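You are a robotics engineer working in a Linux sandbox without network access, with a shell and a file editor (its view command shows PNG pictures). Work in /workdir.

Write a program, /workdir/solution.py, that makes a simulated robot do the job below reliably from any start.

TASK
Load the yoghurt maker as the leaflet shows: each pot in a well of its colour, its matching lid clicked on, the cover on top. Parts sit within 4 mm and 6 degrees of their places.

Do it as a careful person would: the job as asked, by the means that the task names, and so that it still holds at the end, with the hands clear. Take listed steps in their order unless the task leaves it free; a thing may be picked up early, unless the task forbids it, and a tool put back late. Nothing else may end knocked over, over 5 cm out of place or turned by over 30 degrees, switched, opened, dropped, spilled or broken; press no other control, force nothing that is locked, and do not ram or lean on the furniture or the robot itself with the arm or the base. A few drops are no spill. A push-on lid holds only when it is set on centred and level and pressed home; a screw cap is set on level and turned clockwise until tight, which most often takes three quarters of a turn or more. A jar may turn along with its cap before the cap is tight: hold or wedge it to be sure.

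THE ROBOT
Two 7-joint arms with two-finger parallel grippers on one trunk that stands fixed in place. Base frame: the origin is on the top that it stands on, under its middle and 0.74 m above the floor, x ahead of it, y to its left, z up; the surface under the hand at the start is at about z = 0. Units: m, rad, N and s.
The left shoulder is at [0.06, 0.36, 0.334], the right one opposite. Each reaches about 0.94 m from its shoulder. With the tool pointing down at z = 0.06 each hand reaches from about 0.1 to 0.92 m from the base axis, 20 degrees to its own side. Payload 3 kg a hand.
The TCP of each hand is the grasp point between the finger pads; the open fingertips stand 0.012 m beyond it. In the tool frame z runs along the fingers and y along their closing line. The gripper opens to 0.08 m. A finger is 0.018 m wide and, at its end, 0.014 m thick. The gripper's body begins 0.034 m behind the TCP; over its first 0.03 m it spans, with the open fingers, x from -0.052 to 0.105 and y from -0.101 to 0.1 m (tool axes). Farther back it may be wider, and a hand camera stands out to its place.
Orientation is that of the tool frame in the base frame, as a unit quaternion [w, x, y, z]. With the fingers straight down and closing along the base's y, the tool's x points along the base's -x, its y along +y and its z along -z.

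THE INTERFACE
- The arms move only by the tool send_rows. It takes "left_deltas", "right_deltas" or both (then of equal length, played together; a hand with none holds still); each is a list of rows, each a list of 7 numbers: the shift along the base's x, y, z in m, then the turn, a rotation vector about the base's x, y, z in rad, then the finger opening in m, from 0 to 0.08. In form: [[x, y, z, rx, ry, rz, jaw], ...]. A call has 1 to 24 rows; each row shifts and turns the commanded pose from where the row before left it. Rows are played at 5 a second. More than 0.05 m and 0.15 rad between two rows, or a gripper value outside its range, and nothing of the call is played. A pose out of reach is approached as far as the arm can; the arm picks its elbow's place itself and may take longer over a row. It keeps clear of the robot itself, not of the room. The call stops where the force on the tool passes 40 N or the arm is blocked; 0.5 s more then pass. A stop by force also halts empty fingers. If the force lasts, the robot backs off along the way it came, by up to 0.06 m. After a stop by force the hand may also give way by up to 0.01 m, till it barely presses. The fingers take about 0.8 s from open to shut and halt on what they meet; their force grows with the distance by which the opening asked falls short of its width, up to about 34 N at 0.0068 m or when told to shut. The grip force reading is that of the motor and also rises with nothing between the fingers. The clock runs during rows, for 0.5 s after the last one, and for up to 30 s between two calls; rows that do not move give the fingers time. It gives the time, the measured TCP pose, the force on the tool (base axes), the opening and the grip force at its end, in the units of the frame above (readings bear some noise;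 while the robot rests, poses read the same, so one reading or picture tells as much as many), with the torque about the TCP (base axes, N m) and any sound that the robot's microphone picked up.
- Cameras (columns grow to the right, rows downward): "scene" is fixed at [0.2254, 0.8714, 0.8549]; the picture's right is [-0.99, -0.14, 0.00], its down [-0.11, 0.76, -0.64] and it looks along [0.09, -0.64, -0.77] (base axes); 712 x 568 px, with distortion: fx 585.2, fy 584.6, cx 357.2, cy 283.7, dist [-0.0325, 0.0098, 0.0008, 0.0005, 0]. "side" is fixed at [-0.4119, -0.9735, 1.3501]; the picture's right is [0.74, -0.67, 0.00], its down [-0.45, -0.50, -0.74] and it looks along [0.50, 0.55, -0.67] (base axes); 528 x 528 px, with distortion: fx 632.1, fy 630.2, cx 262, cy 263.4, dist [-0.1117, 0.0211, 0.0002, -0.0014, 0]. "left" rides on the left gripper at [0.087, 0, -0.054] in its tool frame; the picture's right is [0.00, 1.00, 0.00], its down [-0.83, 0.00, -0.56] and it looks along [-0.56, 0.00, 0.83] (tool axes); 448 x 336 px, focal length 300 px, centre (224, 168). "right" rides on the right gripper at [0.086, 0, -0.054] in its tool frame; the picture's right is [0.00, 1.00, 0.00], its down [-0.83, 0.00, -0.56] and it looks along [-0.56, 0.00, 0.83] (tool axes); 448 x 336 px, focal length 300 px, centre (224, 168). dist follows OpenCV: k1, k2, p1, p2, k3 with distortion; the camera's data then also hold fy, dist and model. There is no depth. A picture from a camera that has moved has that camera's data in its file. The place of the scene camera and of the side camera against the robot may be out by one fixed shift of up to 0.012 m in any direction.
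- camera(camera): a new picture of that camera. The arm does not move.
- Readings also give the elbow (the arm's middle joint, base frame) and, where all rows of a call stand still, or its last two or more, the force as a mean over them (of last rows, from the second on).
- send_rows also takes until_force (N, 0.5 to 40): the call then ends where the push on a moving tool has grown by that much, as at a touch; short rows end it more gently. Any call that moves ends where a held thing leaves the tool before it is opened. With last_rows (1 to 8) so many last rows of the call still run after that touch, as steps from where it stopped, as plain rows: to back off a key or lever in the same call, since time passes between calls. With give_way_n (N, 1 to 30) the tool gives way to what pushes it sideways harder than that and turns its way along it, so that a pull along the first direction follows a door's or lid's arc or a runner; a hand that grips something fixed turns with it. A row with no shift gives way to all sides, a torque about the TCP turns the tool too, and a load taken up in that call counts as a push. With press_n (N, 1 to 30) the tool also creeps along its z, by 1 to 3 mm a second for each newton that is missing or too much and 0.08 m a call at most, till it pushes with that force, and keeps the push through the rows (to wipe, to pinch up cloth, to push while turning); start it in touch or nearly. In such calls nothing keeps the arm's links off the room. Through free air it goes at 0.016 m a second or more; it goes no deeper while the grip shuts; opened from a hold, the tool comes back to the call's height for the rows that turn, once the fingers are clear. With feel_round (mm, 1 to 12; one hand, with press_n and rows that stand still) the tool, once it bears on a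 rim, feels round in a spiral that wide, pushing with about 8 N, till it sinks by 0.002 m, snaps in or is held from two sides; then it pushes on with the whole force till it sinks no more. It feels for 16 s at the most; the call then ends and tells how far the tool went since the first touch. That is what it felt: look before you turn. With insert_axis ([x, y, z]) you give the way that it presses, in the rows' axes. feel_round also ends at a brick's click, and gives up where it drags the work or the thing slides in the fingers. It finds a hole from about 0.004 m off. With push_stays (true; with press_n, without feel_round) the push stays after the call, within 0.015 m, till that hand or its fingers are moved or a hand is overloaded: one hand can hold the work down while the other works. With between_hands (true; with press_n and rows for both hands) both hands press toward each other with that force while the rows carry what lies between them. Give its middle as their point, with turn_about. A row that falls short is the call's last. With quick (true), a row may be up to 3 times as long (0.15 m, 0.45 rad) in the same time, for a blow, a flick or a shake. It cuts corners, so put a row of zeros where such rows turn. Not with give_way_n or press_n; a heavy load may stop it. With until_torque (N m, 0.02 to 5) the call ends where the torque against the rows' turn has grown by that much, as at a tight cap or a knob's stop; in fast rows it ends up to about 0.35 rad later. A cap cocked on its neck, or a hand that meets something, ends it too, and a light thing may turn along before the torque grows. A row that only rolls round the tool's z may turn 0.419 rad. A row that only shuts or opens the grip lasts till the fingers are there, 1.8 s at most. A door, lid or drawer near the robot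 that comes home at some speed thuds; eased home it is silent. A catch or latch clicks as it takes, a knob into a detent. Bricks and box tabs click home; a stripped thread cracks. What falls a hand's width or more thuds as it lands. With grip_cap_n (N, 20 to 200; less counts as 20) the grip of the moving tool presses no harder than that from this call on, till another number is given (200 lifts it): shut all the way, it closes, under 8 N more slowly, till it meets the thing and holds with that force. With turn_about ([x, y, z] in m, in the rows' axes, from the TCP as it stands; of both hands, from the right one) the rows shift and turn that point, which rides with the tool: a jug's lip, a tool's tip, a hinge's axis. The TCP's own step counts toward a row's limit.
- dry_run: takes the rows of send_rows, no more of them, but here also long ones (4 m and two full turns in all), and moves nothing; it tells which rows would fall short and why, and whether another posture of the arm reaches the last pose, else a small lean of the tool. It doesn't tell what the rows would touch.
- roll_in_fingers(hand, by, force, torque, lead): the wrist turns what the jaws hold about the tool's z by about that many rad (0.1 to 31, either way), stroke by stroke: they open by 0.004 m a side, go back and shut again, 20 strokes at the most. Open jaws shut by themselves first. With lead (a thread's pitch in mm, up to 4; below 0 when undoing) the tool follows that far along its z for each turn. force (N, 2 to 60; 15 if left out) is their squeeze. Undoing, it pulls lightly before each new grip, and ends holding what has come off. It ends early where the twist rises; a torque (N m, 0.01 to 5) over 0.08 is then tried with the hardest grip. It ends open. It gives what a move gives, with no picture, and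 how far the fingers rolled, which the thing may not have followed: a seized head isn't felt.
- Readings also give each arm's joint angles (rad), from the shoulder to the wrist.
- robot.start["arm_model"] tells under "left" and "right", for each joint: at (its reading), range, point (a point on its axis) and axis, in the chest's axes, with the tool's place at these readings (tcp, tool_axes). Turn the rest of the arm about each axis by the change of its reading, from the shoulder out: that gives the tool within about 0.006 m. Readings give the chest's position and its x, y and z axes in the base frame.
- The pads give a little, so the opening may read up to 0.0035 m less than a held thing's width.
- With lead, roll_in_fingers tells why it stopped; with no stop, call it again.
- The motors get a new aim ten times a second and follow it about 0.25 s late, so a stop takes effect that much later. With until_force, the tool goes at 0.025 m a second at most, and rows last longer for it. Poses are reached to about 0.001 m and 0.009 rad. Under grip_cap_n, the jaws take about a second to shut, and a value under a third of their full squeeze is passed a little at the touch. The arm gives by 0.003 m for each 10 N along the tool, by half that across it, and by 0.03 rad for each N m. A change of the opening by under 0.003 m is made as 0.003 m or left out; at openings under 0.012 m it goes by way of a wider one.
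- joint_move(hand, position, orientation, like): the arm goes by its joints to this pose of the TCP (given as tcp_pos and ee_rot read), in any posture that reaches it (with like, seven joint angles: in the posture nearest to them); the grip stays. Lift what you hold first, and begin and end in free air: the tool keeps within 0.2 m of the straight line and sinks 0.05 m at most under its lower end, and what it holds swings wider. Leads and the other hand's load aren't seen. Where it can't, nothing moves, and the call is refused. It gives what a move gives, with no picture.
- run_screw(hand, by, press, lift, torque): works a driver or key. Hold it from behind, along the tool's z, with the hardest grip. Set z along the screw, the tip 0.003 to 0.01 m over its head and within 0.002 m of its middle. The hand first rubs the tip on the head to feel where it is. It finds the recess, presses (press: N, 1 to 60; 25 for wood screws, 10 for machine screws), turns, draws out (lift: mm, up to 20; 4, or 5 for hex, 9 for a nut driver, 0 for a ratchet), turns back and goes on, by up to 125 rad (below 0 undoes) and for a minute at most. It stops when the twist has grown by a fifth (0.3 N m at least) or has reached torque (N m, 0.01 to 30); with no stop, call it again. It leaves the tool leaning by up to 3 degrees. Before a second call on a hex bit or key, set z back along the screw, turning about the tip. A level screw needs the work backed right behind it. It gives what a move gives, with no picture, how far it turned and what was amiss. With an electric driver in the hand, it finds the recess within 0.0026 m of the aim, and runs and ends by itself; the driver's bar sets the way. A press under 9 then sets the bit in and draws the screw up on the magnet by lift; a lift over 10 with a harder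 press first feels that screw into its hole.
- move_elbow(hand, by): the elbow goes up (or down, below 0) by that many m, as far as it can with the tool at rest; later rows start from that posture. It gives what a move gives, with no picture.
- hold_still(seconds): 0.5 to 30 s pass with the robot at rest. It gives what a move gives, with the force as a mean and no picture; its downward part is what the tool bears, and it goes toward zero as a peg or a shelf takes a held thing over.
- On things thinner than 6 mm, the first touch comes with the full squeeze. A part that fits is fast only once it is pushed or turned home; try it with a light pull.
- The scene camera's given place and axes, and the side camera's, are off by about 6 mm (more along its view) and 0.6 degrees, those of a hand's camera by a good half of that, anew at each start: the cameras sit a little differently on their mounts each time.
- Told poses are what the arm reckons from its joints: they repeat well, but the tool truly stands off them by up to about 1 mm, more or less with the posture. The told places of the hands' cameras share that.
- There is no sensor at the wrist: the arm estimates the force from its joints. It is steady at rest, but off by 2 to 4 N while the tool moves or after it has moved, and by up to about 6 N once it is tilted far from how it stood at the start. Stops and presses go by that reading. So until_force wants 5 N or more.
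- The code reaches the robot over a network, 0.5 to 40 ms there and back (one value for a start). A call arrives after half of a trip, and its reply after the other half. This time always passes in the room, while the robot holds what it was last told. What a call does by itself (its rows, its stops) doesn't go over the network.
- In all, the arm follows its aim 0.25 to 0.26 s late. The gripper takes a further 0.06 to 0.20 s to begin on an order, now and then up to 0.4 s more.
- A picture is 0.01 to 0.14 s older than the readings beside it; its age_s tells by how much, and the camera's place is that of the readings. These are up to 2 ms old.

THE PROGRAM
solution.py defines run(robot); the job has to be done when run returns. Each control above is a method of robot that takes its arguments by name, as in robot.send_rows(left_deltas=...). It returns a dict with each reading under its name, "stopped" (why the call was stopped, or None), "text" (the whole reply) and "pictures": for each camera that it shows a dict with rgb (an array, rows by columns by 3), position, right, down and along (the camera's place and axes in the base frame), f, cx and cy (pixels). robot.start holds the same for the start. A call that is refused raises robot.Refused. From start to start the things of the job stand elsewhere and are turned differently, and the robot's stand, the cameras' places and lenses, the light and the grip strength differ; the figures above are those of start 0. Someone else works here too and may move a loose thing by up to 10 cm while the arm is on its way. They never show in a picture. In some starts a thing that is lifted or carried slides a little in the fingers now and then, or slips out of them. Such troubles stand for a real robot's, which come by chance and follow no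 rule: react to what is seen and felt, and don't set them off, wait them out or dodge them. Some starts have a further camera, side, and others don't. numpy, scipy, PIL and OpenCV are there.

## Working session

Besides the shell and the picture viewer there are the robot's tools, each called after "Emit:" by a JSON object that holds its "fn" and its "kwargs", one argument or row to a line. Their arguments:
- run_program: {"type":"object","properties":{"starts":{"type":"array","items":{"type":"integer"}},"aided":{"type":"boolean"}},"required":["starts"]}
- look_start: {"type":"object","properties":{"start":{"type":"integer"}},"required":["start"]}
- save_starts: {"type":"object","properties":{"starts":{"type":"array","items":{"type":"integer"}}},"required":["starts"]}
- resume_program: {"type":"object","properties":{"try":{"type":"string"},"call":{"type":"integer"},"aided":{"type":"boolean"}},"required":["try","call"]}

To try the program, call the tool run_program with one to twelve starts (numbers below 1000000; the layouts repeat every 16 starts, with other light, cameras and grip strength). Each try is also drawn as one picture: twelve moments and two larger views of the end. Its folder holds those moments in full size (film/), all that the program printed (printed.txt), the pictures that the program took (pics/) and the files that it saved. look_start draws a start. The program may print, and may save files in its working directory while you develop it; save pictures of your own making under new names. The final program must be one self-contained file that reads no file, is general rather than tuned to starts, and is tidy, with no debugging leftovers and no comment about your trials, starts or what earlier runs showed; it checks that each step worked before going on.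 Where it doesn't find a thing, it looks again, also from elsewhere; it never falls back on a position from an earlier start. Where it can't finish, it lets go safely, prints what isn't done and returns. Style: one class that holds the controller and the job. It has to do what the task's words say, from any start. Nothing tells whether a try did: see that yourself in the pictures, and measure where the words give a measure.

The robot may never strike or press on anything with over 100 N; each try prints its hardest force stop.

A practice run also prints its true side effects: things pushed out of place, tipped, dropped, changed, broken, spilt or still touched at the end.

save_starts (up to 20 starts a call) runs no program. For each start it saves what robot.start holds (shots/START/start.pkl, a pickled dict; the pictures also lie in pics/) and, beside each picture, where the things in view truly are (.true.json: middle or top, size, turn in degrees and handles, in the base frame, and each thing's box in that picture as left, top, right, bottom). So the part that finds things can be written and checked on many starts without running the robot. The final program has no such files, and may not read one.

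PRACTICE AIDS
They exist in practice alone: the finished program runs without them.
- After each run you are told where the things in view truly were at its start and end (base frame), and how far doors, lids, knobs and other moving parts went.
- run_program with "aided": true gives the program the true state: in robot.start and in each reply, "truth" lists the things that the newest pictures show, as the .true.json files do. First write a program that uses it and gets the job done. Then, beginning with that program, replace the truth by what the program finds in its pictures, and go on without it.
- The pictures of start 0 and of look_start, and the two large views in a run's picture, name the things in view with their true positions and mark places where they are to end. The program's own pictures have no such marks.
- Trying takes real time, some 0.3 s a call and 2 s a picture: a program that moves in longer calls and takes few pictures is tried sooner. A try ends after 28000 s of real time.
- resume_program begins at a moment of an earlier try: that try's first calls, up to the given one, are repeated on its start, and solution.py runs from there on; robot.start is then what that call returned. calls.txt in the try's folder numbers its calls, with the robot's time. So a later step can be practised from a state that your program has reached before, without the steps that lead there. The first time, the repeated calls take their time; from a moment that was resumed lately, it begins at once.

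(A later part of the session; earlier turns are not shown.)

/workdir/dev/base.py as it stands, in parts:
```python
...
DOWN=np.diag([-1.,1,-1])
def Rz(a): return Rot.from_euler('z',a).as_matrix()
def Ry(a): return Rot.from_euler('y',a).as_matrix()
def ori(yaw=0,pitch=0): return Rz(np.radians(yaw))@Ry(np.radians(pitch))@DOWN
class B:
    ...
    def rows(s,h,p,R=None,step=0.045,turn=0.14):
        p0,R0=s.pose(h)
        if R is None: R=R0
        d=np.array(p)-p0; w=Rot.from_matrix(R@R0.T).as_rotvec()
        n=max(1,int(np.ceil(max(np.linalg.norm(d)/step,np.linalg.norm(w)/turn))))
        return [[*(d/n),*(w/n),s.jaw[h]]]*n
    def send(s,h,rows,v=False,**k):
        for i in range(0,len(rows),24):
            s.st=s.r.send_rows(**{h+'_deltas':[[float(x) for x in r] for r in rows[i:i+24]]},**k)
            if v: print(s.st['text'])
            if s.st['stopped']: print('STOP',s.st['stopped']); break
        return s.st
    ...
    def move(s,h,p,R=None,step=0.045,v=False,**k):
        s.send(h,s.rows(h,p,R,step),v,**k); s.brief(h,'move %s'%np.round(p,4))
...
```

View /tmp/m.png

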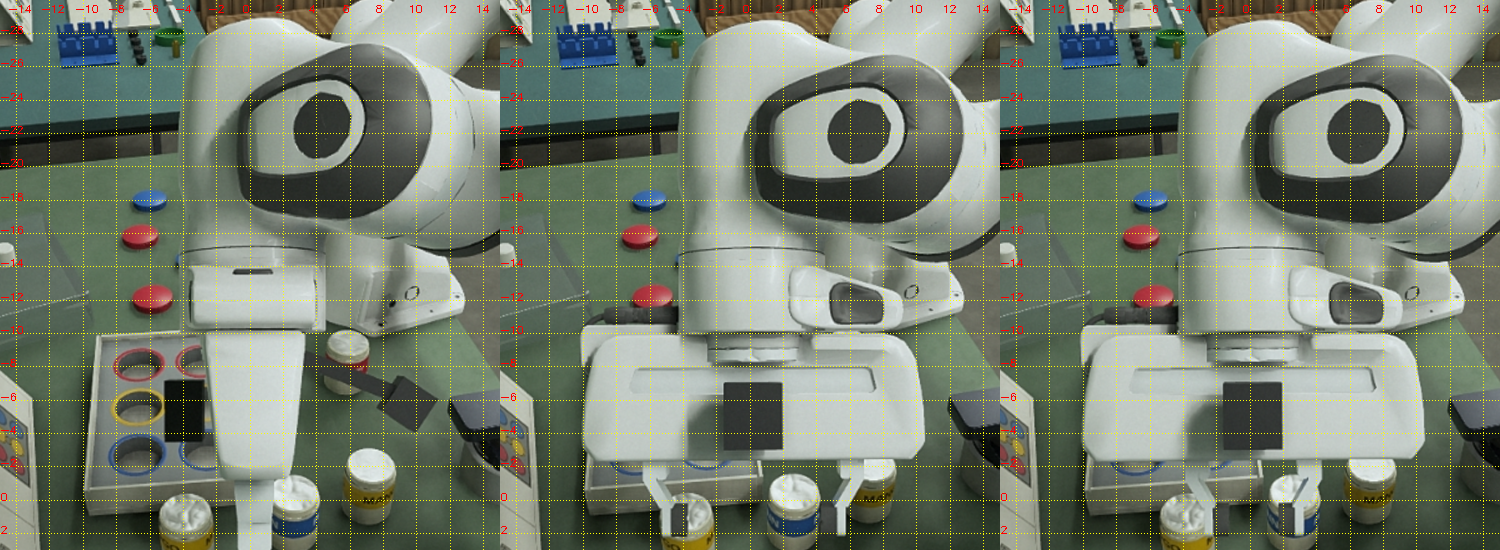

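```bash
cd /workdir; cat > dev/e4.py <<'EOF'
def quat(R):
    q=Rot.from_matrix(R).as_quat(); return [float(q[3]),*map(float,q[:3])]
def run(robot):
    b=B(robot); rng=np.random.default_rng(1); D=[]
    def jm(h,p,R,like=None):
        try:
            b.st=robot.joint_move(hand=h,position=[float(x) for x in p],orientation=quat(R),**({'like':like} if like else {})); return True
        except robot.Refused as e: return False
    b.move('left',[0.35,0.45,0.4],ori(0)); b.move('right',[0.45,-0.2,0.4],ori(0))
    def rec(h,kind,tg):
        D.append(dict(h=h,kind=kind,tg=tg,ql=b.st['left_joint angles'],qr=b.st['right_joint angles'],text=[l for l in b.st['text'].split('\n') if not l.startswith(('left_','right_','chest','truth'))],stopped=b.st['stopped']))
    def probe(h,kind,p,R,tg,like):
        if not jm(h,p,R,like): return
        t=robot.dry_run(**{h+'_deltas':[[*map(float,tg-p),0,0,0,0.08]]})['text']
        b.send(h,b.rows(h,tg,None,0.015)[:24]); rec(h,kind,tg); D[-1]['dry']=t
        b.move(h,p)
    def rori(): return Rz(rng.uniform(-np.pi,np.pi))@Ry(np.radians(rng.choice([0,0,rng.uniform(-40,40)])))@DOWN
    h='right'; base=np.array([0.06,-0.36,0])
    for i in range(70):
        a=rng.uniform(-1.2,0.3); u=np.array([np.cos(a),np.sin(a),0]); z=rng.choice([0.07,0.07,0.12,0.2])
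        jm(h,[0.42,-0.45,0.3],ori(0),[0,-0.5,0,2.5,0,1.1,0])
        probe(h,'own',base+u*0.38+[0,0,0.2],rori(),base+u*0.1+[0,0,z],None)
    jm(h,[0.3,-0.7,0.4],ori(-50),[-0.9,-0.5,0,2.5,0,1.1,0])
    h='left'
    for i in range(40):
        a=rng.uniform(0,1.3); u=np.array([np.cos(a),np.sin(a),0]); z=rng.choice([0.07,0.07,0.12,0.2])
        jm(h,[0.33,-0.05,0.3],ori(-45),[0.9,-0.2,0,2.3,0,1.1,0])
        probe(h,'other',base+u*0.28+[0,0,0.2],rori(),base+u*0.05+[0,0,z],None)
    for i in range(30):
        a=rng.uniform(-1.3,0.3); u=np.array([np.cos(a),np.sin(a),0]); z=rng.choice([0.07,0.07,0.12,0.2])
        jm(h,[0.33,-0.05,0.3],ori(-45),[0.9,-0.2,0,2.3,0,1.1,0])
        probe(h,'mast',u*0.25+[0,0,0.2],rori(),u*0.0+[0,0,z],None)
    pickle.dump(D,open('probe.pkl','wb'))
EOF
cat dev/base.py dev/e4.py | sed 's/s.send(h,s.rows(h,p,R,step),v,\*\*k); s.brief.*/s.send(h,s.rows(h,p,R,step),v,**k)/; s/print(.STOP.,s.st\[.stopped.\]); //' > solution.py
```

```text
(no output)
```

Emit:
{"fn": "run_program", "kwargs": {
  "starts": [14],
  "aided": true
}}

```text
start 14: the program ran to its end; ended at 1389 s after 682 calls; force stops 0; side effects: none; picture: runs/005_start14/film.png
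truly, at the start (base frame, m): yoghurt maker middle [0.36, 0.174, 0.022], turned -92.0 degrees; strawberry pot middle [0.08, 0.535, 0.033], turned 129.0 degrees; strawberry pot middle [0.188, 0.609, 0.033], turned -98.0 degrees; mango pot middle [0.337, 0.465, 0.033], turned -164.0 degrees; mango pot middle [0.322, 0.571, 0.033], turned 5.0 degrees; plain pot middle [0.245, 0.69, 0.033], turned -127.0 degrees; plain pot middle [0.439, 0.514, 0.033], turned 12.0 degrees; clear cover middle [0.524, -0.158, 0.04], turned -73.0 degrees; red lid middle [0.245, -0.178, 0.006], turned 23.0 degrees; red lid middle [0.285, -0.008, 0.006], turned -13.0 degrees; yellow lid middle [0.072, 0.151, 0.006], turned -126.0 degrees; yellow lid middle [0.204, 0.192, 0.006], turned 21.0 degrees; blue lid middle [0.091, -0.189, 0.006], turned 133.0 degrees; blue lid middle [0.167, 0.012, 0.006], turned -139.0 degrees; leaflet middle [0.611, 0.324, 0.133], turned -98.0 degrees
truly, at the end (base frame, m): yoghurt maker middle [0.36, 0.174, 0.022], turned -92.0 degrees; strawberry pot middle [0.08, 0.535, 0.033], turned 129.0 degrees; strawberry pot middle [0.188, 0.609, 0.033], turned -98.0 degrees; mango pot middle [0.337, 0.465, 0.033], turned -164.0 degrees; mango pot middle [0.322, 0.571, 0.033], turned 5.0 degrees; plain pot middle [0.245, 0.69, 0.033], turned -127.0 degrees; plain pot middle [0.439, 0.514, 0.033], turned 12.0 degrees; clear cover middle [0.524, -0.158, 0.04], turned -73.0 degrees; red lid middle [0.245, -0.178, 0.006], turned 23.0 degrees; red lid middle [0.285, -0.008, 0.006], turned -13.0 degrees; yellow lid middle [0.072, 0.151, 0.006], turned -126.0 degrees; yellow lid middle [0.204, 0.192, 0.006], turned 21.0 degrees; blue lid middle [0.091, -0.189, 0.006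], turned 133.0 degrees; blue lid middle [0.167, 0.012, 0.006], turned -139.0 degrees
```

```bash
cd /workdir; python3 - <<'EOF'
import pickle,collections,re
D=pickle.load(open('runs/005_start14/probe.pkl','rb'))
print(len(D))
for d in D[:4]: print(d)
print(collections.Counter((d['kind'],re.sub(r'[-\d.]+','#',str(d['stopped']))[:150],re.sub(r'[-\d.]+','#',' '.join(l for l in d['text'] if 'joints allow' not in l and 'time' not in l and 'stopped' not in l))[:150]) for d in D).most_common(20))
EOF
```

```text
133
{'h': 'right', 'kind': 'own', 'tg': array([ 0.15080181, -0.40189309,  0.2       ]), 'ql': [-0.403, -0.833, 0.079, 2.616, 0.059, 1.358, -0.363], 'qr': [-2.016, -1.724, 1.208, 3.035, 1.484, 2.344, 0.449], 'text': ['time: 11.2', 'right hand out of reach, approached as far as the arm can: row 10 (row 10: joint 2, 4 at its end (1 is at the shoulder); short by 0.009 m and 0.0 rad)', "right joints allow a turn about the tool's z of: [1.571, -2.618]"], 'stopped': None, 'dry': 'right hand would fall short: row 1 (row 1: joint 2, 4 at its end (1 is at the shoulder); short by 0.141 m and 0.0 rad; no clear posture reaches the last pose from here)'}
{'h': 'right', 'kind': 'own', 'tg': array([ 0.13436702, -0.42685467,  0.2       ]), 'ql': [-0.403, -0.833, 0.079, 2.616, 0.059, 1.358, -0.363], 'qr': [-1.688, -1.597, 1.213, 3.033, 1.216, 1.637, -3.644], 'text': ['time: 25.7', 'right hand out of reach, approached as far as the arm can: row 10 (row 10: joint 4, 7 at its end (1 is at the shoulder); short by 0.014 m and 0.0 rad)', "right joints allow a turn about the tool's z of: [5.76, 0.0]"], 'stopped': None, 'dry': "right hand would fall short: row 1 (row 1: the arm would meet the robot's body; short by 0.157 m and 0.0 rad; no clear posture reaches the last pose from here)"}
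{'h': 'right', 'kind': 'own', 'tg': array([ 0.15302842, -0.39668396,  0.07      ]), 'ql': [-0.403, -0.833, 0.079, 2.616, 0.059, 1.358, -0.363], 'qr': [-1.363, -1.723, 1.534, 3.033, 1.55, 1.724, -2.847], 'text': ['time: 40.6', 'right hand out of reach, approached as far as the arm can: row 10 (row 10: joint 2, 4 at its end (1 is at the shoulder); short by 0.013 m and 0.0 rad)', "right joints allow a turn about the tool's z of: [4.887, -0.698]"], 'stopped': None, 'dry': 'right hand would fall short: row 1 (row 1: joint 2, 4 at its end (1 is at the shoulder); short by 0.175 m and 0.0 rad; no clear posture reaches the last pose from here)'}
{'h': 'right', 'kind': 'own', 'tg': array([ 0.13613507, -0.42483403,  0.07      ]), 'ql': [-0.403, -0.833, 0.079, 2.616, 0.059, 1.358, -0.363], 'qr': [-1.67, -1.712, 1.538, 3.032, 1.569, 1.658, -0.321], 'text': ['time: 51.4', 'right hand out of reach, approached as far as the arm can: row 9 (row 9: joint 2, 4 at its end (1 is at the shoulder); short by 0.01 m and 0.0 rad)', "right joints allow a turn about the tool's z of: [2.269, -3.316]"], 'stopped': None, 'dry': 'right hand would fall short: row 1 (row 1: joint 2, 4 at its end (1 is at the shoulder); short by 0.187 m and 0.0 rad; no clear posture reaches the last pose from here)'}
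[(('other', 'None', 'left hand out of reach, approached as far as the arm can: row # (row #: the arm would meet the other arm; short by # m and # rad)'), 36), (('own', 'None', 'right hand out of reach, approached as far as the arm can: row # (row #: joint #, # at its end (# is at the shoulder); short by # m and # rad)'), 25), (('own', 'None', "right hand out of reach, approached as far as the arm can: row # (row #: the arm would meet the robot's body; short by # m and # rad)"), 25), (('mast', 'None', "left hand out of reach, approached as far as the arm can: row # (row #: the arm would meet the robot's body; short by # m and # rad)"), 24), (('own', 'None', 'right hand out of reach, approached as far as the arm can: row # (row #: joint # at its end (# is at the shoulder); short by # m and # rad)'), 20), (('other', 'None', "left hand out of reach, approached as far as the arm can: row # (row #: the arm would meet the robot's body; short by # m and # rad)"), 3)]
```

```bash
cd /workdir; cat > dev/k0.py <<'EOF'
import numpy as np,pickle
from scipy.spatial.transform import Rotation as Rot
UP=np.array([0,0,1.])
def unit(v): return v/np.linalg.norm(v,axis=-1,keepdims=True)
def spin(axis,ang): 
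    ang=np.asarray(ang,float); return Rot.from_rotvec(ang.reshape(-1,1)*axis).as_matrix().reshape(*ang.shape,3,3)
def model(start,h):
    m=start['arm_model'][h]; C=np.array(start['chest axes']).T; c=np.array(start['chest position'])
    P=np.array(m['point'])@C.T+c; A=unit(np.array(m['axis'])@C.T); tcp=C@m['tcp']+c; R0=Rot.from_matrix(C@np.array(m['tool_axes']).T).as_matrix()
    S,E,W=P[1],P[3],P[4]; side=np.sign(A[0,2]); up=unit(P[2]-S); fore=A[4]*np.sign(A[4]@(W-E)); z=R0[:,2]
    a2,a4,a6=side*A[1],side*A[3],side*A[5]; O=P[6]+z*(z@(W-P[6])); F=S*[1,1,0]
    B=[(0,F+[0,0,.03],.075),(0,F+[-.07,0,.03],.075),(0,F+[0,0,.09],.066),
       (1,F+[0,0,.15],.058),(1,F+[0,0,.2],.058),(1,S-.07*UP-.03*a2,.062),(1,S-.07*a2,.06),
       (2,S+.07*a2,.06),(2,S,.06),(2,S+.07*up+.03*a2,.062),(2,S+.13*up,.058),(2,S+.18*up,.058),
       (3,S+.23*up,.058),(3,(S+.23*up+E+.06*a4)/2,.058),(3,E+.06*a4,.055),
       (4,E-.06*a4,.055),(4,E,.055),(4,W-.33*fore-.02*a4,.058),(4,W-.28*fore,.058),
       (5,W-.23*fore,.058),(5,W-.175*fore+.04*a6,.045),(5,W-.12*fore+.075*a6,.036),(5,W-.06*fore+.08*a6,.04),(5,W+.07*a6,.057),
       (6,W,.054),(6,(W+O)/2,.05),(6,O,.05),(6,O-.035*z,.048)]
    T=[((0,0,-.16),.047),((0,0,-.12),.047)]+[((0,y,-.12),.032) for y in(-.06,.06)]+[((0,y,zz),r) for y in(-.08,-.04,0,.04,.08) for zz,r in((-.08,.031),(-.055,.026))]+[((-.035,0,-.058),.025),((.093,0,-.062),.022),((.055,0,-.08),.015)]+[((0,s*.047,.003),.011) for s in(-1,1)]+[((0,s*.056,-.02),.012) for s in(-1,1)]
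    B+=[(7,tcp+R0@np.array(p),r) for p,r in T]
    return dict(P=P,A=A,q0=np.array(m['at']),lim=np.array(m['range']),tcp=tcp,R0=R0,link=np.array([b[0] for b in B]),c=np.array([b[1] for b in B]),r=np.array([b[2] for b in B]))
def fk(M,q):
    q=np.atleast_2d(q); R=np.tile(np.eye(3),(len(q),1,1)); t=np.zeros((len(q),3)); Rs=[R];ts=[t]
    for j in range(7):
        S=spin(M['A'][j],q[:,j]-M['q0'][j]); t=t+np.einsum('nij,nj->ni',R,M['P'][j]-S@M['P'][j]); R=R@S; Rs.append(R); ts.append(t)
    Rs=np.stack(Rs,1); ts=np.stack(ts,1)
    return np.einsum('nkij,kj->nki',Rs[:,M['link']],M['c'])+ts[:,M['link']], R@M['tcp']+t, R@M['R0']
EOF
cat > dev/an_probe.py <<'EOF'
import sys; sys.path.insert(0,'dev')
from k0 import *
import cv2
st=pickle.load(open('shots/14/start.pkl','rb')); M={h:model(st,h) for h in('left','right')}
D=pickle.load(open('runs/005_start14/probe.pkl','rb'))
for d in D:
    t=' '.join(d['text']); h=d['h']; o='left' if h=='right' else 'right'
    c,p,R=fk(M[h],d['q'+h[0]]); c=c[0]; co=fk(M[o],d['q'+o[0]])[0][0]; r=M[h]['r']; L=M[h]['link']
    if 'would meet' not in t: continue
    if 'other arm' in t:
        g=np.linalg.norm(c[:,None]-co,axis=-1)-r[:,None]-r
    elif d['kind']=='own':
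        g=np.linalg.norm(c[:,None]-c,axis=-1)-r[:,None]-r; g[~((L[:,None]>=5)&(L<=2))]=9
    else:
        rho=np.hypot(c[:,0],c[:,1])-r; k=np.argsort(rho)[:3]; print('mast',np.round(p[0],3),[(int(i),np.round(c[i],3).tolist(),round(float(rho[i]),3)) for i in k[:2]]); continue
    i,j=np.unravel_index(g.argmin(),g.shape); print(d['kind'],i,L[i],j,L[j],round(g.min(),3),np.round(p[0],2),end=' | ')
ims=[]
for s in (10,11,3,5):
    st=pickle.load(open(f'shots/{s}/start.pkl','rb')); p=st['pictures']['scene']; im=p['rgb'][...,::-1].copy()
    for h in M:
        m=model(st,h); c=fk(m,st[h+'_joint angles'])[0][0]; cc=(c-p['position'])@np.array([p['right'],p['down'],p['along']]).T
        for x,r in zip(cc,m['r']):
            if x[2]>0.1: cv2.circle(im,(int(p['cx']+p['f']*x[0]/x[2]),int(p['cy']+p['f']*x[1]/x[2])),int(p['f']*r/x[2]),(0,0,255),1)
    ims.append(im)
cv2.imwrite('/tmp/m.png',np.vstack([np.hstack(ims[:2]),np.hstack(ims[2:])]))
EOF
python3 dev/an_probe.py
```

```text
own 24 6 7 2 0.037 [ 0.33 -0.38  0.15] | own 22 5 6 1 0.005 [ 0.24 -0.41  0.11] | own 24 6 7 2 0.04 [ 0.32 -0.34  0.17] | own 22 5 6 1 0.008 [ 0.23 -0.61  0.18] | own 22 5 6 1 0.0 [ 0.33 -0.34  0.17] | own 24 6 7 2 0.045 [ 0.32 -0.35  0.2 ] | own 24 6 7 2 0.046 [ 0.32 -0.36  0.2 ] | own 24 6 7 2 0.041 [ 0.31 -0.33  0.2 ] | own 22 5 6 1 0.013 [ 0.37 -0.42  0.17] | own 24 6 7 2 0.035 [ 0.32 -0.42  0.15] | own 24 6 7 2 0.037 [ 0.33 -0.35  0.15] | own 24 6 7 2 0.035 [ 0.32 -0.42  0.14] | own 24 6 7 2 0.039 [ 0.33 -0.35  0.15] | own 22 5 6 1 0.001 [ 0.29 -0.3   0.2 ] | own 22 5 6 1 -0.004 [ 0.29 -0.46  0.2 ] | own 22 5 6 1 -0.0 [ 0.25 -0.5   0.2 ] | own 24 6 7 2 0.037 [ 0.31 -0.42  0.17] | own 24 6 7 2 0.047 [ 0.32 -0.38  0.2 ] | own 24 6 7 2 0.037 [ 0.32 -0.34  0.15] | own 22 5 6 1 -0.002 [ 0.32 -0.37  0.2 ]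 | own 22 5 7 2 0.012 [ 0.2  -0.39  0.13] | own 22 5 6 1 0.001 [ 0.33 -0.38  0.17] | own 22 5 6 1 -0.002 [ 0.32 -0.35  0.2 ] | own 24 6 7 2 0.048 [ 0.32 -0.38  0.2 ] | own 27 6 6 1 0.01 [ 0.26 -0.52  0.14] | other 43 7 7 2 0.002 [ 0.23 -0.25  0.2 ] | other 31 7 7 2 0.002 [ 0.26 -0.35  0.17] | mast [ 0.139 -0.265  0.146] [(19, [0.154, 0.011, 0.504], 0.096), (20, [0.138, -0.052, 0.484], 0.102)]
mast [ 0.21  -0.348  0.126] [(14, [0.208, 0.129, 0.521], 0.19), (21, [0.201, -0.115, 0.392], 0.196)]
other 42 7 7 2 0.006 [ 0.18 -0.3   0.2 ] | other 26 6 7 2 0.019 [ 0.24 -0.29  0.15] | other 31 7 7 2 0.019 [ 0.24 -0.25  0.2 ] | other 30 7 7 2 0.003 [ 0.15 -0.2   0.17] | other 30 7 7 2 0.001 [ 0.2  -0.22  0.15] | other 26 6 7 2 0.022 [ 0.19 -0.21  0.15] | other 29 7 7 2 0.022 [ 0.25 -0.31  0.2 ] | other 23 5 7 2 0.035 [ 0.28 -0.25  0.18] | other 30 7 7 2 0.027 [ 0.29 -0.34  0.17] | other 26 6 7 2 0.02 [ 0.15 -0.2   0.15] | other 31 7 7 2 0.028 [ 0.18 -0.18  0.2 ] | other 30 7 7 2 0.008 [ 0.25 -0.32  0.15] | other 30 7 7 2 0.019 [ 0.22 -0.24  0.15] | other 28 7 7 2 0.022 [ 0.22 -0.24  0.17] | other 26 6 7 2 0.019 [ 0.23 -0.27  0.15] | other 31 7 7 2 0.02 [ 0.15 -0.2   0.17] | other 26 6 7 2 0.019 [ 0.12 -0.19  0.14] | other 30 7 7 2 0.0 [ 0.22 -0.25  0.15] | other 26 6 7 2 0.029 [ 0.25 -0.31  0.16] | other 23 5 7 2 0.033 [ 0.29 -0.32  0.18] | mast [ 0.208 -0.285  0.136] [(27, [0.149, -0.147, 0.325], 0.161), (14, [0.163, 0.148, 0.568], 0.165)]
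other 30 7 7 2 0.011 [ 0.25 -0.31  0.17] | other 28 7 7 2 0.018 [ 0.24 -0.3   0.17] | other 30 7 7 2 0.01 [ 0.27 -0.25  0.2 ] | other 26 6 7 2 0.022 [ 0.15 -0.2   0.15] | other 27 6 9 2 0.006 [ 0.13 -0.15  0.18] | other 30 7 7 2 0.008 [ 0.18 -0.21  0.17] | other 26 6 7 2 0.019 [ 0.23 -0.26  0.15] | other 26 6 7 2 0.022 [ 0.2  -0.22  0.15] | other 26 6 7 2 0.019 [ 0.12 -0.14  0.17] | other 30 7 7 2 0.001 [ 0.18 -0.21  0.15] | other 30 7 7 2 0.001 [ 0.24 -0.28  0.15] | other 30 7 7 2 0.007 [ 0.22 -0.22  0.2 ] | other 23 5 7 2 0.031 [ 0.22 -0.24  0.16] | other 26 6 7 2 0.02 [ 0.14 -0.19  0.15] | mast [ 0.077 -0.013  0.111] [(43, [-0.005, 0.03, 0.173], 0.009), (23, [0.002, 0.07, 0.318], 0.013)]
mast [0.039 0.003 0.2  ] [(26, [0.039, 0.002, 0.407], -0.011), (27, [0.039, 0.002, 0.442], -0.009)]
mast [ 0.059 -0.101  0.131] [(23, [0.025, 0.044, 0.313], -0.006), (43, [0.019, -0.006, 0.174], -0.002)]
mast [ 0.038 -0.016  0.091] [(23, [0.031, -0.011, 0.326], -0.024), (22, [0.028, 0.002, 0.385], -0.012)]
mast [ 0.089 -0.013  0.118] [(32, [0.011, -0.032, 0.198], 0.003), (33, [0.011, -0.032, 0.173], 0.008)]
mast [ 0.058 -0.01   0.14 ] [(23, [0.019, 0.016, 0.371], -0.032), (22, [0.017, 0.048, 0.423], 0.011)]
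mast [ 0.104 -0.032  0.126] [(26, [0.019, 0.04, 0.301], -0.006), (28, [0.038, 0.024, 0.261], -0.002)]
mast [0.042 0.006 0.135] [(26, [0.042, 0.005, 0.342], -0.008), (27, [0.042, 0.005, 0.377], -0.006)]
mast [0.087 0.011 0.2  ] [(32, [0.007, 0.003, 0.28], -0.023), (33, [0.007, 0.003, 0.255], -0.018)]
mast [ 0.031 -0.036  0.135] [(23, [0.047, 0.051, 0.353], 0.013), (45, [0.024, 0.01, 0.132], 0.015)]
mast [ 0.057 -0.059  0.2  ] [(23, [0.003, 0.04, 0.407], -0.017), (43, [-0.004, 0.012, 0.262], -0.01)]
mast [0.087 0.007 0.201] [(40, [0.01, -0.013, 0.28], -0.014), (41, [0.01, -0.013, 0.255], -0.009)]
mast [ 0.078 -0.056  0.2  ] [(23, [0.005, 0.031, 0.407], -0.026), (32, [0.008, -0.016, 0.28], -0.013)]
mast [ 0.075 -0.066  0.153] [(43, [0.011, 0.001, 0.215], -0.011), (23, [0.032, 0.038, 0.36], -0.007)]
mast [ 0.137 -0.022  0.142] [(23, [0.026, -0.002, 0.349], -0.031), (22, [-0.005, 0.017, 0.398], -0.022)]
mast [0.019 0.002 0.2  ] [(26, [0.016, 0.005, 0.407], -0.034), (27, [0.015, 0.005, 0.442], -0.032)]
mast [ 0.086 -0.051  0.123] [(23, [0.017, 0.041, 0.329], -0.012), (32, [0.03, 0.007, 0.203], 0.0)]
mast [ 0.101 -0.047  0.128] [(23, [0.022, 0.033, 0.335], -0.018), (22, [0.009, 0.056, 0.389], 0.017)]
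mast [ 0.016 -0.011  0.2  ] [(29, [0.025, -0.027, 0.319], -0.01), (25, [0.041, 0.004, 0.41], -0.009)]
mast [ 0.068 -0.009  0.106] [(30, [0.015, -0.037, 0.226], 0.008), (34, [0.033, -0.027, 0.186], 0.012)]
mast [0.104 0.026 0.155] [(27, [0.002, -0.001, 0.373], -0.045), (26, [0.017, 0.003, 0.342], -0.033)]
mast [0.079 0.016 0.2  ] [(23, [-0.022, 0.067, 0.406], 0.014), (41, [0.004, 0.046, 0.253], 0.02)]
mast [ 0.077 -0.012  0.2  ] [(31, [0.018, -0.026, 0.32], -0.001), (40, [-0.001, -0.031, 0.28], -0.0)]
mast [ 0.071 -0.062  0.2  ] [(23, [0.008, 0.032, 0.406], -0.024), (32, [-0.001, -0.026, 0.279], -0.005)]
```

View /tmp/m.png

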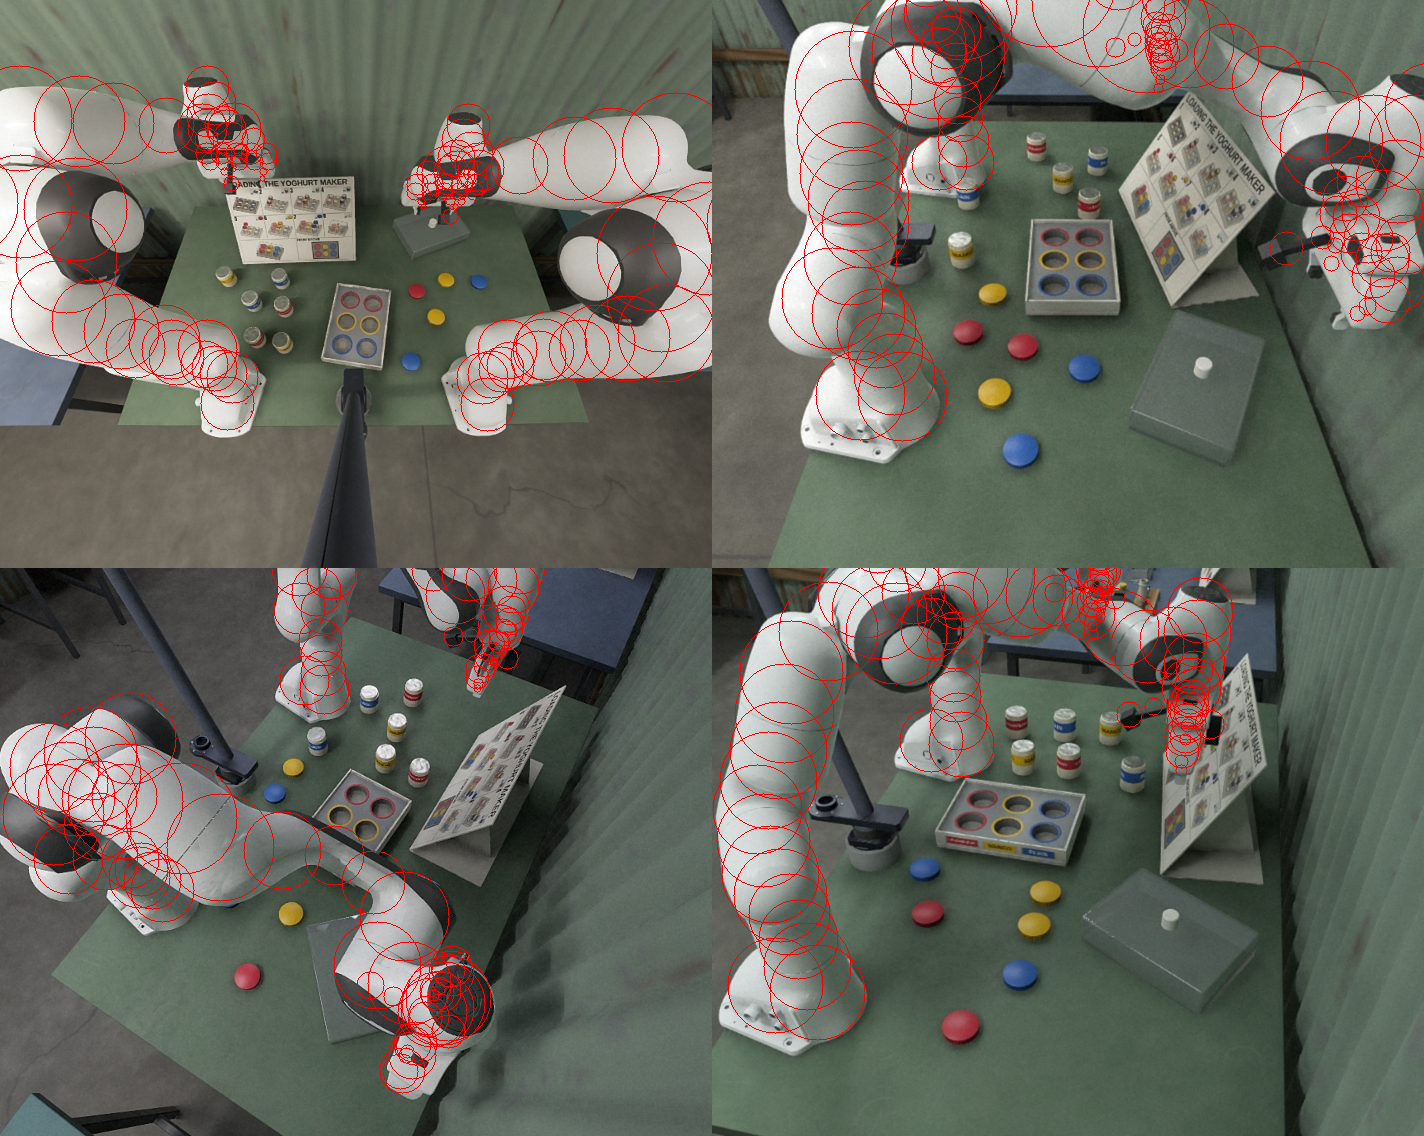

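```bash
cd /workdir; cat > dev/k1.py <<'EOF'
import sys; sys.path.insert(0,'/workdir/dev')
from k0 import *
import json,glob
DOWN=np.diag([-1.,1,-1])
def dot(a,b): return (a*b).sum(-1)
def turn(R,v): return np.einsum('...ij,...j->...i',R,v)
def angle_about(a,u,v):
    return np.arctan2(dot(np.cross(u,v),a),dot(u,v)-dot(u,a)*dot(v,a))
def two_turns(a,b,u,v,sign):
    # spin(a,x) spin(b,y) u = v, a perpendicular to b
    al,be=dot(v,a),dot(u,b); g=dot(u,u)-al**2-be**2
    c=al[...,None]*a+be[...,None]*b+(sign*np.sqrt(np.maximum(g,0)))[...,None]*np.cross(a,b)
    return angle_about(a,c,v),angle_about(b,u,c),g>0
def ik(M,p,R,n=48):
    P,A,q0,lim=M['P'],M['A'],M['q0'],M['lim']; S,E,W=P[1],P[3],P[4]
    i,q7,s1,s2=[g.ravel() for g in np.meshgrid(np.arange(len(p)),np.linspace(lim[6,0]+.1,lim[6,1]-.1,n),[-1,1],[-1,1],indexing='ij')]
    G=R[i]@M['R0'].T; R7=spin(A[6],q0[6]-q7)
    s=turn(R7.transpose(0,2,1),turn(G.transpose(0,2,1),S-p[i])+M['tcp']-P[6])+P[6]-W
    l1,l2=np.linalg.norm(S-E),np.linalg.norm(W-E); co=(l1*l1+l2*l2-dot(s,s))/(2*l1*l2)
    d4=np.arccos(dot(unit(S-E),unit(W-E)))-np.arccos(np.clip(co,-1,1))
    R4=spin(A[3],d4); s4=turn(R4.transpose(0,2,1),S-E)+E-W
    d5,d6,ok=two_turns(A[4],A[5],s,s4,s1)
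    H=G@R7@(R4@spin(A[4],d5)@spin(A[5],d6)).transpose(0,2,1)
    d1,d2,ok2=two_turns(A[0],A[1],np.tile(A[2],(len(H),1)),H@A[2],s2)
    d3=angle_about(A[2],A[1],turn((spin(A[0],d1)@spin(A[1],d2)).transpose(0,2,1),H@A[1]))
    q=q0+np.stack([d1,d2,d3,d4,d5,d6,q7-q0[6]],1); mid=lim.mean(1); q=(q-mid+np.pi)%(2*np.pi)+mid-np.pi
    ok&=(abs(co)<1)&(np.minimum(q-lim[:,0],lim[:,1]-q).min(1)>0.03)
    return i[ok],q[ok]
def truth(s):
    T={}
    for f in glob.glob(f'/workdir/shots/{s}/pics/*.true.json'):
        for t in json.load(open(f))['things']: T[(t['name'],tuple(t['centre']))]=t
    return list(T.values())
def ori(yaw,tilt): return spin(UP,yaw)@spin(np.array([0,1.,0]),tilt)@DOWN
def gap(things,c):
    g=np.full(c.shape[:-1],1.)
    for t in things:
        d=c-np.array([*t['centre'][:2],0]); top=t['foot_top_z'][1]
        if t['name'].endswith(('pot','lid')): a=np.hypot(d[...,0],d[...,1])-t['size'][0]/2
        else:
            d=d@spin(UP,np.radians(t['yaw'])); a=np.hypot(np.maximum(abs(d[...,0])-t['size'][0]/2,0),np.maximum(abs(d[...,1])-t['size'][1]/2,0))
        if 'cover' in t['name']: top-=.022
        e=np.hypot(np.maximum(a,0),np.maximum(d[...,2]-top,0))
        if 'leaf' in t['name']: e=np.maximum(e,-(d[...,1]+.0965)*.81+d[...,2]*.59)
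        g=np.minimum(g,e)
    return g
MAST=np.array([[0,0,.025,.05],[-.05,0,.1,.035],[0,0,.1,.035],[.035,0,.1,.03]]+[[.012-.25*z,0,z,.022] for z in np.arange(.14,.9,.04)])
if __name__=='__main__':
  for s in range(16):
    st=pickle.load(open(f'shots/{s}/start.pkl','rb')); M={h:model(st,h) for h in('left','right')}; T=truth(s)
    for t in T:
        if not t['name'].endswith(('pot','lid')): continue
        pot=t['name'].endswith('pot'); x=np.array(t['centre'][:2])
        rho=min(np.hypot(*(x-[.06,.36])),np.hypot(*(x-[.06,-.36])))
        if rho>.25 and np.hypot(*x)>.16: continue
        oth=[u for u in T if u is not t and (pot or not u['name'].endswith('pot'))]
        yaw,tilt=[g.ravel() for g in np.meshgrid(np.radians(np.arange(0,360,15)),np.radians([0,-10,10,-20,20,30,40]))]
        R=ori(yaw,tilt); p=np.tile([*x,.052 if pot else .015],(len(R),1)); out=[]
        for h in M:
            m=M[h]; o=M['left' if h=='right' else 'right']; i,q=ik(m,p,R)
            if not len(q): out.append(h[0]+': none'); continue
            c,pp,RR=fk(m,q); assert abs(pp-p[i]).max()<.003,abs(pp-p[i]).max()
            L,r=m['link'],m['r']; e=(gap(oth,c[:,L>2])-r[L>2]).min(1); e=np.minimum(e,(c[:,3:-4,2]-r[3:-4]).min(1))
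            k=e>.004; i,q,c=i[k],q[k],c[k]
            if not len(q): out.append(h[0]+': blocked'); continue
            pair=lambda a,ra,b,rb:(np.linalg.norm(a[:,:,None]-b[:,None],axis=-1)-ra[:,None]-rb).min((1,2))
            g=np.minimum(pair(c[:,L>4],r[L>4],c[:,L<3],r[L<3]),pair(c[:,L>2],r[L>2],MAST[None,:,:3],MAST[:,3]))
            go=np.max([pair(c[:,L>2],r[L>2],fk(o,[-a,-.6,0,1.6,0,2.1,0])[0],o['r']) for a in(-.7,0,.8,1.57)],0)
            g=np.minimum(g,go); lm=np.minimum(q-m['lim'][:,0],m['lim'][:,1]-q).min(1); g=np.minimum(g,lm*.3)
            out.append(h[0]+': '+' '.join('%d:%3d'%(tt,1000*g[np.isclose(abs(tilt[i]),np.radians(tt))].max(initial=-.09)) for tt in(0,10,20,30,40)))
        print(s,t['name'][-3:],x,round(rho,3),' | '.join(out))
EOF
time python3 dev/k1.py > /tmp/reach.txt; awk '{m=-99; for(i=1;i<=NF;i++){}; print}' /tmp/reach.txt | python3 -c "
import sys,re
n=0
for l in sys.stdin:
    v=[int(x) for x in re.findall(r' 0: *(-?\d+)',l)]
    if max(v+[-99])<35: print(l.rstrip())
    else: n+=1
print(n,'easy')"
```

```text
0 pot [0.186 0.382] 0.128 l: 0:-90 10: 20 20: 28 30:-44 40:-54 | r: 0: -4 10: 18 20: 28 30:-42 40:-54
1 pot [0.191 0.412] 0.141 l: 0: 18 10: 31 20: 41 30: 22 40: 33 | r: 0:-10 10: 12 20: 33 30: 25 40: 32
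1 lid [ 0.203 -0.314] 0.15 l: 0: 29 10: 38 20: 47 30: 33 40: 40 | r: 0: 29 10: 38 20: 47 30: 33 40: 40
2 pot [0.122 0.059] 0.307 l: 0: 24 10: 33 20: 42 30: 40 40: 48 | r: 0: 24 10: 33 20: 42 30: 40 40: 48
2 pot [0.134 0.252] 0.131 l: 0:  9 10: 23 20: 31 30: 18 40: 25 | r: 0: 14 10: 23 20: 31 30: 18 40: 25
2 lid [ 0.196 -0.302] 0.148 l: 0: 24 10: 34 20: 45 30: 27 40: 38 | r: 0: 24 10: 34 20: 45 30: 27 40: 37
3 pot [0.184 0.399] 0.13 l: 0:  9 10: 22 20: 30 30: 18 40: 23 | r: 0: -8 10:  8 20: 30 30: 15 40: 25
3 lid [0.113 0.012] 0.352 l: 0:  3 10: 10 20: 18 30: 13 40: 17 | r: 0:  3 10: 10 20: 18 30: 13 40: 17
3 lid [ 0.18  -0.281] 0.144 l: 0: 23 10: 33 20: 41 30: 27 40: 35 | r: 0: 23 10: 33 20: 41 30: 27 40: 35
4 lid [ 0.059 -0.215] 0.145 l: 0: 23 10: 33 20: 41 30: 30 40: 35 | r: 0: 23 10: 33 20: 41 30: 30 40: 29
5 pot [0.156 0.486] 0.158 l: 0: 32 10: 47 20: 49 30: 23 40: 49 | r: 0:-90 10:-90 20:-50 30:-20 40:-13
5 pot [0.209 0.344] 0.15 l: 0: 26 10: 39 20: 45 30: 26 40: 27 | r: 0: 26 10: 39 20: 50 30: 35 40: 42
5 lid [ 0.112 -0.027] 0.337 l: 0:  6 10: 13 20: 19 30: 16 40: 15 | r: 0:  6 10: 13 20: 19 30: 16 40: 15
7 pot [0.125 0.026] 0.34 l: 0: 13 10: 22 20: 29 30: 34 40: 42 | r: 0: 13 10: 22 20: 29 30: 34 40: 42
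7 lid [ 0.091 -0.483] 0.127 l: 0:-90 10:-90 20:-62 30:-45 40:-60 | r: 0:  7 10: 16 20: 24 30: 12 40: 18
8 lid [ 0.19  -0.285] 0.15 l: 0: 28 10: 38 20: 47 30: 34 40: 39 | r: 0: 28 10: 38 20: 47 30: 34 40: 39
8 lid [0.137 0.017] 0.352 l: 0: 25 10: 33 20: 40 30: 34 40: 39 | r: 0: 25 10: 33 20: 40 30: 34 40: 39
9 pot [ 0.135 -0.009] 0.359 l: 0: 22 10: 29 20: 37 30: 35 40: 46 | r: 0: 22 10: 29 20: 37 30: 35 40: 46
9 lid [ 0.159 -0.279] 0.128 l: 0:  7 10: 18 20: 25 30: 10 40: 20 | r: 0:  7 10: 18 20: 25 30: 10 40: 20
10 pot [0.185 0.309] 0.135 l: 0: 14 10: 26 20: 26 30: 18 40: 24 | r: 0: 16 10: 26 20: 26 30: 20 40: 26
10 lid [ 0.187 -0.421] 0.141 l: 0:-36 10: -4 20: 13 30: 22 40: 29 | r: 0: 19 10: 30 20: 38 30: 23 40: 32
11 pot [0.12  0.024] 0.341 l: 0: 10 10: 19 20: 26 30: 30 40: 38 | r: 0: 10 10: 19 20: 26 30: 30 40: 38
11 pot [0.103 0.237] 0.13 l: 0:  9 10: 22 20: 31 30: 18 40: 24 | r: 0: 14 10: 22 20: 31 30: 18 40: 24
12 pot [0.171 0.462] 0.151 l: 0: 26 10: 42 20: 46 30: 26 40: 40 | r: 0:-90 10:-45 20:-15 30:  4 40: 10
12 pot [0.141 0.253] 0.134 l: 0: 13 10: 25 20: 34 30: 19 40: 25 | r: 0: 16 10: 25 20: 34 30: 19 40: 26
12 lid [0.138 0.049] 0.321 l: 0: 34 10: 42 20: 51 30: 44 40: 50 | r: 0: 34 10: 42 20: 51 30: 44 40: 50
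13 pot [0.133 0.011] 0.357 l: 0: 20 10: 27 20: 35 30: 33 40: 44 | r: 0: 20 10: 27 20: 35 30: 33 40: 44
13 lid [ 0.152 -0.248] 0.145 l: 0: 21 10: 32 20: 42 30: 26 40: 30 | r: 0: 21 10: 32 20: 42 30: 26 40: 30
15 pot [0.178 0.407] 0.127 l: 0:-90 10: 20 20: 27 30:  8 40: -1 | r: 0:-13 10:  3 20: 25 30:  3 40:-82
15 lid [0.136 0.032] 0.337 l: 0: 28 10: 34 20: 43 30: 33 40: 39 | r: 0: 28 10: 34 20: 43 30: 33 40: 39
15 lid [ 0.106 -0.073] 0.291 l: 0: 23 10: 29 20: 38 30: 30 40: 35 | r: 0: 23 10: 29 20: 38 30: 30 40: 35
60 easy
real	2m59.565s
user	2m31.469s
sys	0m28.228s
```

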